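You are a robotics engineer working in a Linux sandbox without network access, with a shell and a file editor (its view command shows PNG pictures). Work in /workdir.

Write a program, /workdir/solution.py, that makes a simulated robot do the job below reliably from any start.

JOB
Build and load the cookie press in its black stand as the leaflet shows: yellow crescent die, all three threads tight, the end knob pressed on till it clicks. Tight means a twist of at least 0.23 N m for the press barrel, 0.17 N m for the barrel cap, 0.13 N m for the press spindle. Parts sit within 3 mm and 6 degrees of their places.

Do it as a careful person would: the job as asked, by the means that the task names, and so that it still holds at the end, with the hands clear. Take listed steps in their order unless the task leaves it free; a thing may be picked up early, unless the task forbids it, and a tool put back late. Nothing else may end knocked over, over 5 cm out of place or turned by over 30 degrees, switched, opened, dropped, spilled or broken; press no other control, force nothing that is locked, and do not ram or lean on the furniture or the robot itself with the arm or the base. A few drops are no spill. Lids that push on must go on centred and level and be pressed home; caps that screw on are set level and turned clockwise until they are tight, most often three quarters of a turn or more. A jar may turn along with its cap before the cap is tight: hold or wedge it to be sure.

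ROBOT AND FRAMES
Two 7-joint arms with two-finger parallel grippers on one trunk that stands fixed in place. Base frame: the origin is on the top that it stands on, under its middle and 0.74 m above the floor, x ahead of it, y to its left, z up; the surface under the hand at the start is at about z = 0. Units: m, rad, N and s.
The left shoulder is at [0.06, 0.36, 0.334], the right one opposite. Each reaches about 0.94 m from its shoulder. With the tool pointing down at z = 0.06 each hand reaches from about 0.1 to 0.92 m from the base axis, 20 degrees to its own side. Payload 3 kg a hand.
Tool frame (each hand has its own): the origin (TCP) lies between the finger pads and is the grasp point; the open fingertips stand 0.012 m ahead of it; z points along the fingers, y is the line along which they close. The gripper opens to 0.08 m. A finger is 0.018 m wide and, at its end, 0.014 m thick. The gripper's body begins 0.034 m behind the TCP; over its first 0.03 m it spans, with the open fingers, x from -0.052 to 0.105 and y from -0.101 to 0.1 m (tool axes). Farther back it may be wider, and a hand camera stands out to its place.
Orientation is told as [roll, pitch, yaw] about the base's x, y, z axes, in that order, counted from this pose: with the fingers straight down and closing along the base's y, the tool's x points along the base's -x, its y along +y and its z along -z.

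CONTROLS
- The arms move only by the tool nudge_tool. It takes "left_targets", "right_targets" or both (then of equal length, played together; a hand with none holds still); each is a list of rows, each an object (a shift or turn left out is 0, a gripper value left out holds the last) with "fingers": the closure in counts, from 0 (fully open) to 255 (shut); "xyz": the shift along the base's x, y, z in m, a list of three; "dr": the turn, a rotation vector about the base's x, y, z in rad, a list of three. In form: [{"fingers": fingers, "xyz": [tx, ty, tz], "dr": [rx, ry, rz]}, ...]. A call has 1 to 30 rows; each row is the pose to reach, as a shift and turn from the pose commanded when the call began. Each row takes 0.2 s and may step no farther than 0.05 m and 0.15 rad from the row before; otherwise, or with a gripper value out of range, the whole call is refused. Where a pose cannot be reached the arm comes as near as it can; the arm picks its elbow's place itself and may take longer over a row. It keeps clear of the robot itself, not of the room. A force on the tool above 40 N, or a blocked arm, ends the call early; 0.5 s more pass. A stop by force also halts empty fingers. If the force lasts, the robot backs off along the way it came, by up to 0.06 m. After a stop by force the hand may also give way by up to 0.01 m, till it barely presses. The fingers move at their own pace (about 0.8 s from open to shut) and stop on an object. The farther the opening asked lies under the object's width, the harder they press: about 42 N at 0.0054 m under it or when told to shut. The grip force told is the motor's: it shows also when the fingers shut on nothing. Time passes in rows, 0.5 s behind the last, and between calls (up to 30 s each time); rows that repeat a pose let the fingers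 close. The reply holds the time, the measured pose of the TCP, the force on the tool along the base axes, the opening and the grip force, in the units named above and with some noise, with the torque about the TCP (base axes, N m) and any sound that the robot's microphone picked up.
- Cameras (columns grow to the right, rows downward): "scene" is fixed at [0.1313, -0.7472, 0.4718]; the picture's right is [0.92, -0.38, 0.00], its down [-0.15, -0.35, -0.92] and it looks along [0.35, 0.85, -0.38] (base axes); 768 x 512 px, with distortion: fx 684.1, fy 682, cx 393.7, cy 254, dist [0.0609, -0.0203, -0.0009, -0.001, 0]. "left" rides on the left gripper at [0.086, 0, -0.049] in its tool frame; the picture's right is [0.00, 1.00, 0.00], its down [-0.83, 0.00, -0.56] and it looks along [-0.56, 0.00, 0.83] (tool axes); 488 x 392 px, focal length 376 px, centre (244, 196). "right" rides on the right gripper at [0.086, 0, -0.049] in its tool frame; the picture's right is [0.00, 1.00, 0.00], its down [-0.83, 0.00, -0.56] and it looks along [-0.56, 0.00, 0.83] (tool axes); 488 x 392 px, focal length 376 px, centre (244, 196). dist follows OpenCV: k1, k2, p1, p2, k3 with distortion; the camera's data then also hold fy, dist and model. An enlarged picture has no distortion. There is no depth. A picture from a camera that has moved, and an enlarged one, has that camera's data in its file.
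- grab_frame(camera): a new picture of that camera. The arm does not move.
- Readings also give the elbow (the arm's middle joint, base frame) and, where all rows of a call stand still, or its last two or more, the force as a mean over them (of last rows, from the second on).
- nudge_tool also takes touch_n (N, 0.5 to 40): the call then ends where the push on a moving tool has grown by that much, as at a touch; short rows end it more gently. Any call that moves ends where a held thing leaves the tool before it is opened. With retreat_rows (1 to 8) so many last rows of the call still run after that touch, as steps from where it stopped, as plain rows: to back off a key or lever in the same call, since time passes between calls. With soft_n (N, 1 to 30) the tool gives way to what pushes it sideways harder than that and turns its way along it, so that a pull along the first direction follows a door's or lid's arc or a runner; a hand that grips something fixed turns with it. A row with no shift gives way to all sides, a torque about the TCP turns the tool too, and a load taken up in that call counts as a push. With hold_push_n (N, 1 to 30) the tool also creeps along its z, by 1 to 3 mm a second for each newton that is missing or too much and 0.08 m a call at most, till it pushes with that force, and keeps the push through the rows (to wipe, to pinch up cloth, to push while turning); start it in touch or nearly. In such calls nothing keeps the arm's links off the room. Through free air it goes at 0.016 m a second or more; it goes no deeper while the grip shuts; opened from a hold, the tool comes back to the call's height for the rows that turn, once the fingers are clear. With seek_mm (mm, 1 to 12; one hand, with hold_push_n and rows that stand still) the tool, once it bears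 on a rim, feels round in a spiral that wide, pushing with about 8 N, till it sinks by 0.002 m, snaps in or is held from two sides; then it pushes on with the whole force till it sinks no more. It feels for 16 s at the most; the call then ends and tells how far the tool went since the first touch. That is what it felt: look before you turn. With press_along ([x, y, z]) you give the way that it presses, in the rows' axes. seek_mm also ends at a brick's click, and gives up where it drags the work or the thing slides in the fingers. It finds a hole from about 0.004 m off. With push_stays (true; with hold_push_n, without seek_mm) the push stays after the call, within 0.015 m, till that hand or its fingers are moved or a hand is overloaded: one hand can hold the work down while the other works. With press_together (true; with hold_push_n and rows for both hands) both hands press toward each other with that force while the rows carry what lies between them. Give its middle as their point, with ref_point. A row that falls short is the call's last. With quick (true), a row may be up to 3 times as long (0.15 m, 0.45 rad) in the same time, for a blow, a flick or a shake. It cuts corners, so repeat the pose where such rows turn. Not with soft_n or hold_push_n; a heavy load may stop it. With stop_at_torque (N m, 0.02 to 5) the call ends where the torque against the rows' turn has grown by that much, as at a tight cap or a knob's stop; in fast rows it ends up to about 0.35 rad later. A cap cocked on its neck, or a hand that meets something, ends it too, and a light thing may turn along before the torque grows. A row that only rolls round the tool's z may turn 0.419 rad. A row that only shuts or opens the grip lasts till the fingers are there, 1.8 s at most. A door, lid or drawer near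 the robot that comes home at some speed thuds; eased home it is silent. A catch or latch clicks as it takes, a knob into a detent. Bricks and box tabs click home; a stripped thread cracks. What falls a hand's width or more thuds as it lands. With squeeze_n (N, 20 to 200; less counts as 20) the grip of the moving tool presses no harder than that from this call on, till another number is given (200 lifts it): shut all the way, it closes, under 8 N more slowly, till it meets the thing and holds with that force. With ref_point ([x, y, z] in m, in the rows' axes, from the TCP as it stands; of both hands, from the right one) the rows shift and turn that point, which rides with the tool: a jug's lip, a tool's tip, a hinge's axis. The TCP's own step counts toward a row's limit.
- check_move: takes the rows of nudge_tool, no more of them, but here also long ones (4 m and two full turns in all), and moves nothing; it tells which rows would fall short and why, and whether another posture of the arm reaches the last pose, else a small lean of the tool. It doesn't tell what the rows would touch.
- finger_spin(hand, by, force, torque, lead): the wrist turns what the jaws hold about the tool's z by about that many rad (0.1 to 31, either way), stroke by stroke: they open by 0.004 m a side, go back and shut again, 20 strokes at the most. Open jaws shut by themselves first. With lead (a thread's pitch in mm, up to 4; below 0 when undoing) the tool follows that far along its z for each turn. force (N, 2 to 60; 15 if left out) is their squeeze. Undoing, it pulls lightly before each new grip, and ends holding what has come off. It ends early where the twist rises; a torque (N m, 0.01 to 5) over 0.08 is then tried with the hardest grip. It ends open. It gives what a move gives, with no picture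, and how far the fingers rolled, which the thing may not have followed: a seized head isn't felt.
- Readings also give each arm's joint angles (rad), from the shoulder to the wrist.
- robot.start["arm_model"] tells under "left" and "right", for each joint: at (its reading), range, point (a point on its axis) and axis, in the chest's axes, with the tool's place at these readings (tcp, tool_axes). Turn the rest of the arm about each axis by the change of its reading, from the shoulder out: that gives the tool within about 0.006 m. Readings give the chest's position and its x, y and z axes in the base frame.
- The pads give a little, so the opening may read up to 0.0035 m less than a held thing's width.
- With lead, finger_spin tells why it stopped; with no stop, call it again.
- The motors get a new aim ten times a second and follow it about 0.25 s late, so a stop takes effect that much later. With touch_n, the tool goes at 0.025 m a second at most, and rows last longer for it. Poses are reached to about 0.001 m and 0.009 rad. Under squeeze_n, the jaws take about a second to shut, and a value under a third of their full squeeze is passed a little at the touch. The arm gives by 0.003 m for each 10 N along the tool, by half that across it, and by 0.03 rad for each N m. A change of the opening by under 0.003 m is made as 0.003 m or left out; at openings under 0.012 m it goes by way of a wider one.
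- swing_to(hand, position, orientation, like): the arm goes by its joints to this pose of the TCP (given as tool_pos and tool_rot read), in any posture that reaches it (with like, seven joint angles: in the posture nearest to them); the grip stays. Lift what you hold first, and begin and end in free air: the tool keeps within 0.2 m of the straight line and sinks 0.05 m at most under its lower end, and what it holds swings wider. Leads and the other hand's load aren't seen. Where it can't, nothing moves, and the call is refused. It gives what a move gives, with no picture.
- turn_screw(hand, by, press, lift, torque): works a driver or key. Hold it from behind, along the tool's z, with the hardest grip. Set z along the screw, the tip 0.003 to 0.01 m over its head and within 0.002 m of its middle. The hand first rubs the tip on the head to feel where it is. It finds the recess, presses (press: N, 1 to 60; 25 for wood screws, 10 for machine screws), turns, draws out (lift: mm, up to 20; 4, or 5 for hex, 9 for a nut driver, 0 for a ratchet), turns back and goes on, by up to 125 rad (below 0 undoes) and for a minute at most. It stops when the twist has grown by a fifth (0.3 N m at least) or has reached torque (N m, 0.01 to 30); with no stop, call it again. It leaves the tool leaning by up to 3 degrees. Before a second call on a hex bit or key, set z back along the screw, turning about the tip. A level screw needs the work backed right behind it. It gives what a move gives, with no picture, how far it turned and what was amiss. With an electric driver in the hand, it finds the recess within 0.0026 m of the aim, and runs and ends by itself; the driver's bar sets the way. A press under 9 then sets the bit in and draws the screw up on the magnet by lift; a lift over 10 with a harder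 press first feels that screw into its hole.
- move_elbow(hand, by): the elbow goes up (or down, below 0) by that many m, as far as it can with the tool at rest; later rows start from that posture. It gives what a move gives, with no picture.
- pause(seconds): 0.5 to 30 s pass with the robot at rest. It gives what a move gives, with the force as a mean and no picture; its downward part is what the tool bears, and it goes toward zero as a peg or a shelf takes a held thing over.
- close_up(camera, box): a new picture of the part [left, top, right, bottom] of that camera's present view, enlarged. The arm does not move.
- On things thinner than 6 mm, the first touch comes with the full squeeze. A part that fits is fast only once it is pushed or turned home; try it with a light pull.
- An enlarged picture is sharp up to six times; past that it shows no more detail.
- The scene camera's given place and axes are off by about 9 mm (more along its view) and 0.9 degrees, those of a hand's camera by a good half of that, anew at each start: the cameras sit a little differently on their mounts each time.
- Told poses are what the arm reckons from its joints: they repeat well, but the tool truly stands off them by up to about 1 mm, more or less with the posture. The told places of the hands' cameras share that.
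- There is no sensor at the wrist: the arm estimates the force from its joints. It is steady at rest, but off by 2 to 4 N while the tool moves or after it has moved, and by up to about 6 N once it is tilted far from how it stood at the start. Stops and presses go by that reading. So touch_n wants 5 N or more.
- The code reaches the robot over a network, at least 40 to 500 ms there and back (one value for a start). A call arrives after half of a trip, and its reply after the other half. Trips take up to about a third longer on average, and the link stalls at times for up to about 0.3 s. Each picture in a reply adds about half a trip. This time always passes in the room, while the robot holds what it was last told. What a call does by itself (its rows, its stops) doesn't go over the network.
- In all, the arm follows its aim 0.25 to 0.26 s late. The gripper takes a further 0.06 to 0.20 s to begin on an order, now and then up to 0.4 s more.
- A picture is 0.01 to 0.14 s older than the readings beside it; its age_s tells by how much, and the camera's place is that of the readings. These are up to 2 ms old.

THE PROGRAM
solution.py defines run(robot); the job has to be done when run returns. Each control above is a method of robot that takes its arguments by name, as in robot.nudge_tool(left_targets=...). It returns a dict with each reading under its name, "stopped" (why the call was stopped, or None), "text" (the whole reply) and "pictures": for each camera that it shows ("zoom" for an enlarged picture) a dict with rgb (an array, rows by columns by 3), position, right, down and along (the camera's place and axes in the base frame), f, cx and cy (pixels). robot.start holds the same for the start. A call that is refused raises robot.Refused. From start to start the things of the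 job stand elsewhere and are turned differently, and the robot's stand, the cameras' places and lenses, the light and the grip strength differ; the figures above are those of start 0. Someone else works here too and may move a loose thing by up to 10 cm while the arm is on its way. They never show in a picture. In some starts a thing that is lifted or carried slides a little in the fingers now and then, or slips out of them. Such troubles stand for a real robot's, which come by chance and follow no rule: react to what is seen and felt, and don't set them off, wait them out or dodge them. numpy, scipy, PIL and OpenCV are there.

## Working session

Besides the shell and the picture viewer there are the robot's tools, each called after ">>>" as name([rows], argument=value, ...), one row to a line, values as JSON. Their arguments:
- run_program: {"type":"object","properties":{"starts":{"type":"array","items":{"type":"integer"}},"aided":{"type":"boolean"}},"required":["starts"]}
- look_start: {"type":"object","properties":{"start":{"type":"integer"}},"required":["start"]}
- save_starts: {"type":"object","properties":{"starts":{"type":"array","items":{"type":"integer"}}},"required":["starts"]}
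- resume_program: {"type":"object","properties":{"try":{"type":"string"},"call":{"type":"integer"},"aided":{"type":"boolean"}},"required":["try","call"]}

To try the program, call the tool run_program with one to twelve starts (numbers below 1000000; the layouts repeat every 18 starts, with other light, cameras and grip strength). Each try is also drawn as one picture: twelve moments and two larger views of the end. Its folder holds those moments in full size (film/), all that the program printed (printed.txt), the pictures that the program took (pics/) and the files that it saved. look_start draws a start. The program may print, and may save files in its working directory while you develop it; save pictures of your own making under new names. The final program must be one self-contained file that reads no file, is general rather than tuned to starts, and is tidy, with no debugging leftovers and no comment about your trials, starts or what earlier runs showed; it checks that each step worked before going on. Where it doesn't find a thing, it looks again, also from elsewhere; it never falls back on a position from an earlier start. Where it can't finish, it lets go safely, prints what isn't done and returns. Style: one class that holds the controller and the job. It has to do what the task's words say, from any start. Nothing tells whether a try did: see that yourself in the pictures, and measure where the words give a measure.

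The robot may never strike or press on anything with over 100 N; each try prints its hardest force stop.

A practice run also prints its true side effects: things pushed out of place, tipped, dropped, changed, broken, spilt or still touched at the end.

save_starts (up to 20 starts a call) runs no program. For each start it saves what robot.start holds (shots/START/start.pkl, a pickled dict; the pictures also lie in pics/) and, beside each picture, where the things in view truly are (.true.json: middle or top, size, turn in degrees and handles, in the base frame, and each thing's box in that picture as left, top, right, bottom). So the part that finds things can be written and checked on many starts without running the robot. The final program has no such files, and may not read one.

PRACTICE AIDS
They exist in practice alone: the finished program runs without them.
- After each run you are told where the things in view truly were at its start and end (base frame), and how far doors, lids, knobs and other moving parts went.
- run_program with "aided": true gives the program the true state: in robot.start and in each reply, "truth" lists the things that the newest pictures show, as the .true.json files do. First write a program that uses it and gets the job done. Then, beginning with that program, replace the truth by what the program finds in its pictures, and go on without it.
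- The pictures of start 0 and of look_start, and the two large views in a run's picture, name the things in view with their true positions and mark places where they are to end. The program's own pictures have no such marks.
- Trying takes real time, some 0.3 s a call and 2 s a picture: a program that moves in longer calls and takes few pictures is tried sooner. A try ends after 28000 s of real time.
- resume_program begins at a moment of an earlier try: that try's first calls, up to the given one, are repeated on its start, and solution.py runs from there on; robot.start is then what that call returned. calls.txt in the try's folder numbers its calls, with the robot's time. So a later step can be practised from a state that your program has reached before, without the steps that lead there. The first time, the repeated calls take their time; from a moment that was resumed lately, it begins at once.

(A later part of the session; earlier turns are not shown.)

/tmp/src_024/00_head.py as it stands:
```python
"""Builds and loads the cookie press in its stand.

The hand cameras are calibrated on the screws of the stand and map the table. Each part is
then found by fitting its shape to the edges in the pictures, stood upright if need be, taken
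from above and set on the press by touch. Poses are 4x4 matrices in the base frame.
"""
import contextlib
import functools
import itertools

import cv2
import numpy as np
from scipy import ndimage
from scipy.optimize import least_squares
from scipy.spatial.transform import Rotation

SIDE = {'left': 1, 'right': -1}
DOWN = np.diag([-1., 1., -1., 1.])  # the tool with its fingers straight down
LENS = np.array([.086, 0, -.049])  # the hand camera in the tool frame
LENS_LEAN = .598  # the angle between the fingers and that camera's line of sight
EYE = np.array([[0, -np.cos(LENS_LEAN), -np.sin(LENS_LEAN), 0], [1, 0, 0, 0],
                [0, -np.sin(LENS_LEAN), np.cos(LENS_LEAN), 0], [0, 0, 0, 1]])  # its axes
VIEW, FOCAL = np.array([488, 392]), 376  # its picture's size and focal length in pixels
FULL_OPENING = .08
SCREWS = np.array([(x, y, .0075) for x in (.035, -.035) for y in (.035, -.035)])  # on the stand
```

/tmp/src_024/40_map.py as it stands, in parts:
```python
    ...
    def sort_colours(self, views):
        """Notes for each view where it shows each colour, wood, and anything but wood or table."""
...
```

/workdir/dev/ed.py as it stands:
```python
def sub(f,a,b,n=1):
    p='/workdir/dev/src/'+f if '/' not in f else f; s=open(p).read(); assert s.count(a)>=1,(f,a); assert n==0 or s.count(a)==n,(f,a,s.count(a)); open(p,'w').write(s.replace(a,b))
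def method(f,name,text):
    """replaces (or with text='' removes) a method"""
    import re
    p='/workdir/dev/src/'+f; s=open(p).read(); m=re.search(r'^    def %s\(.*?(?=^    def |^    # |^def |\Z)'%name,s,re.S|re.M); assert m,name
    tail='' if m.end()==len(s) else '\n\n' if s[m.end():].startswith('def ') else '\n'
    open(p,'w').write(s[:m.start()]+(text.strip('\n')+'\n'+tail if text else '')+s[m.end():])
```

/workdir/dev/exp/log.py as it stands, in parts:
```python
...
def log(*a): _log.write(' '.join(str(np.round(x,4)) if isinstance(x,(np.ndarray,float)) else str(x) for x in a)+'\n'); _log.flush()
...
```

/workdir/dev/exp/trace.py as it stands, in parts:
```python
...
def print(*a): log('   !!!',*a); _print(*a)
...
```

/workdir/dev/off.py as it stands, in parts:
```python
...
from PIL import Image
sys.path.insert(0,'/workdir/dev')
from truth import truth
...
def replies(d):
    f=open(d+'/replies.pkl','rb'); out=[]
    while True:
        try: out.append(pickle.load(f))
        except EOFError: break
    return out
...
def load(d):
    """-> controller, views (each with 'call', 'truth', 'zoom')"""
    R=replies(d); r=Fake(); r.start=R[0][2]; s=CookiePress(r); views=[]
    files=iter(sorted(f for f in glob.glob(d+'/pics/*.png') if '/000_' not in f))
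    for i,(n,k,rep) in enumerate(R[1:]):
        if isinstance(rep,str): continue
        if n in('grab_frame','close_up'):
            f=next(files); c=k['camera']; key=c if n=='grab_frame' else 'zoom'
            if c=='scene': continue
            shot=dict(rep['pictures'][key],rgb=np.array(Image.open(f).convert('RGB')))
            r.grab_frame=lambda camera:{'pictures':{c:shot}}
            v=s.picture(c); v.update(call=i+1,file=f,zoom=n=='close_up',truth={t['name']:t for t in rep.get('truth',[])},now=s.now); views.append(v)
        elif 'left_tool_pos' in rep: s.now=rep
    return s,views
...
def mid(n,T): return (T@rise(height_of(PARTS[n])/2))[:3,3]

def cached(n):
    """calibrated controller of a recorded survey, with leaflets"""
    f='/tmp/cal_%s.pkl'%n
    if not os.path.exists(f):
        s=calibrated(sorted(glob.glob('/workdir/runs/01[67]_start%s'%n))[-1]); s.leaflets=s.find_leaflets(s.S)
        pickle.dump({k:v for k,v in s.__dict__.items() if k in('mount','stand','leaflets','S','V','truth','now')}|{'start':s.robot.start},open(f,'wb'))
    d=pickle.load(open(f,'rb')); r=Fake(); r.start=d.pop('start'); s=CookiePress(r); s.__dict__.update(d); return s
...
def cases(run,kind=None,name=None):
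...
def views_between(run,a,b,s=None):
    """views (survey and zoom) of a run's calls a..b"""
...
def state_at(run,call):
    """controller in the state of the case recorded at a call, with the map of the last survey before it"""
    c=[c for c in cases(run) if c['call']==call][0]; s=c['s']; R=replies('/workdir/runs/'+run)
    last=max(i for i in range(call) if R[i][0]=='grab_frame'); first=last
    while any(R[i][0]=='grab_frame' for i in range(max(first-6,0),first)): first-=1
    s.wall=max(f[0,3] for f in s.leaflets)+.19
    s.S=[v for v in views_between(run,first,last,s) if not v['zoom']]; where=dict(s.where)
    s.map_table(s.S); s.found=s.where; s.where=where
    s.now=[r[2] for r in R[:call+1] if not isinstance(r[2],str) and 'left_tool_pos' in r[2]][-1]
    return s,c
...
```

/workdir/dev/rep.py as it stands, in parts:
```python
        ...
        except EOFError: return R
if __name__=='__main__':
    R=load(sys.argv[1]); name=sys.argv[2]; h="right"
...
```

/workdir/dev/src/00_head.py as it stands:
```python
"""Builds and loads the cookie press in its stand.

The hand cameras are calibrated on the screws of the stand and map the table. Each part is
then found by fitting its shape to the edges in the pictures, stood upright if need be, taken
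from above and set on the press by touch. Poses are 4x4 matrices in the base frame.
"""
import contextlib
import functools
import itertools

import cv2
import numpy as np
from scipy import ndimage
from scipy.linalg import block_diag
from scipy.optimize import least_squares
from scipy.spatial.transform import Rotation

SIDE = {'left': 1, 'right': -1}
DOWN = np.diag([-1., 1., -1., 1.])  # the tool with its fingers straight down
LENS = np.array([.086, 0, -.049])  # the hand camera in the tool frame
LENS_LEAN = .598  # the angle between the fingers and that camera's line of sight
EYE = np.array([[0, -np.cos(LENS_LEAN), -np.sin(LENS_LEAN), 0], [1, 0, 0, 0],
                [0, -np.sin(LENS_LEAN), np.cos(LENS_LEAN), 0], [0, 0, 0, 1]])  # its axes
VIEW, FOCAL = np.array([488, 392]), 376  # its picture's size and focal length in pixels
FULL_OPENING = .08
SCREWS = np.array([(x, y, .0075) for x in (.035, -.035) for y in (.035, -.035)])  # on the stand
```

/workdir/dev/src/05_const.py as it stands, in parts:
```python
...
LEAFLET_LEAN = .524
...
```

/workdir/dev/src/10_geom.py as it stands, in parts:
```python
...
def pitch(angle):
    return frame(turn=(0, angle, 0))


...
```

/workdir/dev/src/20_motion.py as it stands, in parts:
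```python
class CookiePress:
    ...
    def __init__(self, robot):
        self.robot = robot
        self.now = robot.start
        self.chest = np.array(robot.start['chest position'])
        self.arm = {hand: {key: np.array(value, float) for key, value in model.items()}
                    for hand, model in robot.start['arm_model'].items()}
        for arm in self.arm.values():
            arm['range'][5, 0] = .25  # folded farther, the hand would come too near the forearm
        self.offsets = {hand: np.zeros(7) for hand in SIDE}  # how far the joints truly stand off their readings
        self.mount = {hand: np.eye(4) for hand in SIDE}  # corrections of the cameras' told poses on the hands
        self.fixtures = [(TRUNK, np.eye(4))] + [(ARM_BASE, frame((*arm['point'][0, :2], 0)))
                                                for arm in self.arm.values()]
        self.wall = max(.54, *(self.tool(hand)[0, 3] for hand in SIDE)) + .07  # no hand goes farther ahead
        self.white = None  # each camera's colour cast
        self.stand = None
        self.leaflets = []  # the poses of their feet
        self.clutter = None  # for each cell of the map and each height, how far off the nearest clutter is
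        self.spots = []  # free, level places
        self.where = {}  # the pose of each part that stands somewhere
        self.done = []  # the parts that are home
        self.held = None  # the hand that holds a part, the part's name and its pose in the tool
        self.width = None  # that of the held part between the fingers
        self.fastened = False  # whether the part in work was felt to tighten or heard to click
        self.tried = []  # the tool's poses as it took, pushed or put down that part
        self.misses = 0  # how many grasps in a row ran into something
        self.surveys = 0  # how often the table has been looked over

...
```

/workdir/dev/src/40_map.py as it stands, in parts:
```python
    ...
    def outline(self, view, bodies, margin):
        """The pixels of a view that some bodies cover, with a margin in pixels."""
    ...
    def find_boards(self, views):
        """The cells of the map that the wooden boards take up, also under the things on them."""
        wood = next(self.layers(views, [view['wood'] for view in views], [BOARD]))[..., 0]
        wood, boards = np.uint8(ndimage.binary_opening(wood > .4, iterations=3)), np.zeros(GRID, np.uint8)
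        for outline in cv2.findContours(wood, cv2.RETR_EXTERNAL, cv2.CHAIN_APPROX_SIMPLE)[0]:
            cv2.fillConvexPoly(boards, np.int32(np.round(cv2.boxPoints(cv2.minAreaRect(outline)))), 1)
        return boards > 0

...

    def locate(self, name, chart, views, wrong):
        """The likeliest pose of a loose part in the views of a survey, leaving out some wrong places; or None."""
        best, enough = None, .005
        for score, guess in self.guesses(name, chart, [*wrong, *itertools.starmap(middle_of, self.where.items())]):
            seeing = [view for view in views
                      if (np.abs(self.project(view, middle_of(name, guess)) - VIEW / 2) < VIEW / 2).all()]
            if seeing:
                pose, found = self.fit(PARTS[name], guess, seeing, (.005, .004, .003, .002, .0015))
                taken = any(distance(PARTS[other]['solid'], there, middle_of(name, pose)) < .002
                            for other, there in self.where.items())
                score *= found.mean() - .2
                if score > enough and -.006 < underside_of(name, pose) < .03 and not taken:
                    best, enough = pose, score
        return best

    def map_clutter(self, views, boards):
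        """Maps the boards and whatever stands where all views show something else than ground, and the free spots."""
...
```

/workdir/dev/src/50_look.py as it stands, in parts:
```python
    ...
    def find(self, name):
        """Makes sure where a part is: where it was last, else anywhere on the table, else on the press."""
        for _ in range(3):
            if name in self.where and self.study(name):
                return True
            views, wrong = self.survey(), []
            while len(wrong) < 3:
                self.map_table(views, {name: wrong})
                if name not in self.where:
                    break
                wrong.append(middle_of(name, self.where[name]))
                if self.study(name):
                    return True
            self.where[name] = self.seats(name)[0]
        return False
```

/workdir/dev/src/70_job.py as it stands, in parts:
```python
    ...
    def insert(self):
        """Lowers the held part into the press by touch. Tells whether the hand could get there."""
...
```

View /workdir/m.png

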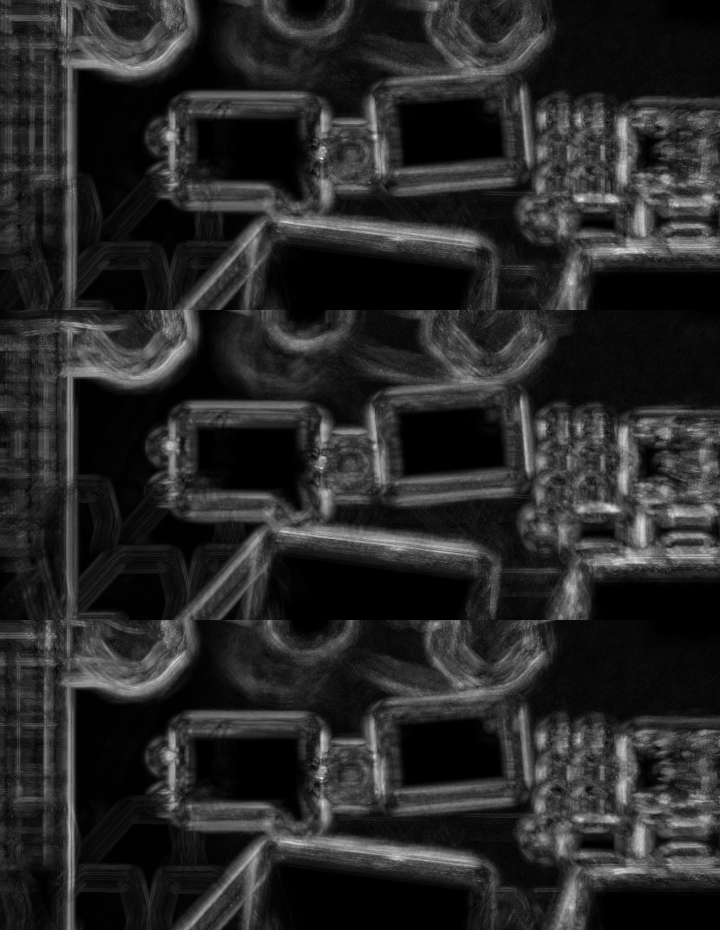

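```bash
cd /workdir && cat > /tmp/e.py <<'E'
import sys; sys.path.insert(0,'/workdir/dev')
from ed import *
method('40_map.py','map_table','''
    def changes(self, chart):
        """The map's layers, with the edges and things that have stood there from the start toned down."""
        chart = chart.copy()
        chart[:4] = np.clip(chart[:4] - np.float32(FADE) * self.first_chart[:4], -100, 100)
        chart[-1] = np.maximum(chart[-1] - self.first_chart[-1], 0)
        return chart

    def map_table(self, views, lost=None, wrong=()):
        """Finds the loose parts, the larger ones first, and then maps the rest. Those not seen keep their places.

        A lost part is sought chiefly where something has changed, and not at the places known to be wrong.
        """
        printed = [([(.018, .31, (.001, .21), 4)], foot @ pitch(LEAFLET_LEAN)) for foot in self.leaflets]
        for view in views:
            view['clear'] &= ~self.outline(view, printed, 0)
            self.sort_colours(view)
        boards = self.find_boards(views)
        chart = self.chart(views, boards)
        if self.first_chart is None:
            self.first_chart = chart
        before, self.where = self.where, {name: self.where[name] for name in self.done}
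        for name in ('ring', 'cap', 'die', 'dough', 'handle', 'piston', 'barrel', 'spindle', 'knob'):
            if name not in self.done:
                pose = self.locate(name, views, self.changes(chart), wrong) if name == lost else self.locate(name, views, chart)
                if pose is not None:
                    self.where[name] = pose
        self.where = before | self.where
        self.map_clutter(views, boards)
''')
sub('40_map.py',"def locate(self, name, chart, views, wrong):","def locate(self, name, views, chart, wrong=()):")
sub('50_look.py',"self.map_table(views, {name: wrong})","self.map_table(views, name, wrong)")
sub('20_motion.py',"""        self.clutter = None ""","""        self.first_chart = None  # the layers of the table's map as they were at the start
        self.clutter = None """)
sub('00_head.py',"FULL_OPENING = .08\n","FULL_OPENING = .08\nFADE = [.6]\n")
E
python3 /tmp/e.py && cat > dev/lost.py <<'E'
"""lost.py RUNS: finds the sought part again in every re-survey"""
import sys,re; sys.path.insert(0,'/workdir/dev')
from off import *
from multiprocessing import Pool
def survey_before(run,call,s):
    R=replies('/workdir/runs/'+run); last=max(i for i in range(call+1) if R[i][0]=='grab_frame'); G=[i for i in range(last+1) if R[i][0]=='grab_frame'][-12:]
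    return [v for v in views_between(run,G[0],last,s) if not v['zoom']]
def lost_cases(run):
    L=open('/workdir/runs/%s/log.txt'%run).read().split('\n'); maps=sorted({int(l.split()[0]) for l in L if ' map_table ' in l}); C=list(cases(run,'study'))
    first=None; seen=set()
    for call in maps:
        c=next((c for c in C if c['call']>call),None)
        if c is None or not c['truth']: continue
        s=c['s']; S=survey_before(run,call,s); s.wall=max(f[0,3] for f in s.leaflets)+.19
        if S[0]['call'] in seen: continue
        seen.add(S[0]['call'])
        if first is None: s.map_table(S); first=s.first_chart; continue
        if c['name']=='ring' and c is C[0]: continue
        s.first_chart=first; s.where.pop(c['name'],None); yield call,c,s,S
def work(run):
    out=[]
    for call,c,s,S in lost_cases(run):
        n=c['name']; t=c['truth']; where=dict(s.where); loc=s.locate; keep={}
        def spy(name,views,chart,wrong=()):
            if name==n: keep.update(where=dict(s.where))
            return loc(name,views,chart,wrong)
        s.locate=spy; s.map_table(S); s.locate=loc; chart=s.chart(S,s.find_boards(S)); s.where=keep['where']; line='%s %d %s %s t%s'%(run,call,n,t['centre'],t['tilt'])
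        for f in (None,.6,.85):
            FADE[0]=f; ch=chart if f is None else s.changes(chart); wrong=[]; rank='-'
            for k in range(3):
                p=s.locate(n,S,ch,wrong)
                if p is None: break
                if np.linalg.norm(mid(n,p)[:2]-t['centre'][:2])<.015: rank=k; break
                wrong.append(mid(n,p))
            line+=' | %s'%rank
        print(line,flush=True)
if __name__=='__main__':
    with Pool(2) as p: p.map(work,sys.argv[1:],1)
E
export OMP_NUM_THREADS=1 OPENBLAS_NUM_THREADS=1; R=$(for f in runs/0{27,28,29,30}*/log.txt; do n=$(grep -c map_table $f); [ $n -gt 1 ] && basename $(dirname $f); done | grep -v "028_start18\|029_start29"); echo $R; timeout 570 python3 dev/lost.py $R 2>&1 | tail -50
```

```text
027_start16 027_start6 027_start9 028_start19 028_start28 028_start31 028_start34 028_start35 029_start20 029_start25 029_start30 030_start29 030_start32 030_start34
027_start6 228 barrel [0.203, -0.016, 0.048] t0 | 0 | 0 | 0
027_start16 264 barrel [0.202, 0.064, 0.048] t0 | 0 | 0 | 0
027_start16 316 barrel [0.2, 0.065, 0.048] t0 | 0 | 0 | 0
027_start9 143 barrel [0.295, 0.383, 0.033] t93 | 0 | 0 | 0
027_start9 610 knob [0.332, -0.143, 0.017] t0 | 0 | 0 | 0
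028_start19 191 barrel [0.375, 0.339, 0.025] t93 | 0 | 0 | 0
028_start19 307 dough [0.347, 0.106, 0.034] t0 | 0 | 0 | 0
028_start28 115 ring [0.293, 0.179, 0.018] t0 | 0 | 0 | 0
028_start19 406 piston [0.145, -0.166, 0.014] t111 | 0 | 0 | 0
028_start31 177 barrel [0.281, 0.491, 0.025] t93 | 0 | 0 | 0
028_start34 114 ring [0.463, 0.137, 0.01] t0 | 0 | 0 | 0
028_start31 409 dough [0.284, 0.386, 0.034] t180 | 0 | 0 | 0
028_start31 670 cap [0.31, -0.013, 0.023] t0 | 0 | 0 | 0
028_start35 278 barrel [0.267, -0.054, 0.029] t84 | - | 0 | 0
028_start35 310 barrel [0.267, -0.054, 0.029] t84 | 0 | 0 | 0
029_start20 215 barrel [0.082, 0.171, 0.048] t0 | 0 | 1 | 0
029_start25 255 dough [0.459, 0.2, 0.026] t180 | 0 | 0 | 0
029_start30 115 ring [0.316, 0.129, 0.018] t0 | 0 | 0 | 0
030_start29 256 barrel [0.367, 0.372, 0.025] t93 | 0 | 0 | 0
029_start30 163 ring [0.305, 0.099, 0.017] t2 | 0 | 0 | 0
030_start29 387 barrel [0.303, -0.181, 0.056] t0 | 0 | 0 | 0
030_start32 176 ring [0.257, -0.038, 0.018] t0 | 0 | 0 | 0
030_start34 264 barrel [0.348, 0.439, 0.025] t93 | 0 | 0 | 0
030_start34 381 barrel [0.325, -0.057, 0.056] t0 | 0 | 0 | 0
030_start32 304 barrel [0.341, 0.482, 0.025] t93 | 0 | 0 | 0
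030_start32 351 barrel [0.324, 0.445, 0.025] t93 | 0 | 0 | 0
030_start34 521 piston [0.336, 0.022, 0.014] t111 | - | 0 | 0
030_start32 407 barrel [0.226, 0.001, 0.033] t93 | 0 | 0 | 0
030_start34 554 piston [0.336, 0.022, 0.014] t111 | - | 2 | 1
030_start34 607 piston [0.336, 0.022, 0.014] t111 | - | 0 | 0
030_start34 640 piston [0.336, 0.022, 0.014] t111 | - | 0 | 0
030_start34 687 piston [0.336, 0.022, 0.014] t111 | - | 0 | 0
030_start34 732 piston [0.336, 0.022, 0.014] t111 | - | 0 | 0
030_start34 777 piston [0.336, 0.022, 0.014] t111 | - | 0 | 0
030_start34 810 piston [0.336, 0.022, 0.014] t111 | - | 0 | 0
030_start34 855 piston [0.336, 0.022, 0.014] t111 | - | 0 | 0
030_start34 894 piston [0.336, 0.022, 0.014] t111 | - | 0 | 0
```

```bash
cd /workdir; wc -l dev/src/*; cat dev/build.sh
```

```text
   27 dev/src/00_head.py
   60 dev/src/05_const.py
  201 dev/src/10_geom.py
  262 dev/src/20_motion.py
  110 dev/src/30_vision.py
   98 dev/src/35_fit.py
  169 dev/src/40_map.py
  106 dev/src/50_look.py
  307 dev/src/60_grasp.py
  177 dev/src/70_job.py
 1517 total
cd /workdir; cat dev/src/*.py $@ > solution.py; python3 -c "import ast;ast.parse(open('solution.py').read())"
```

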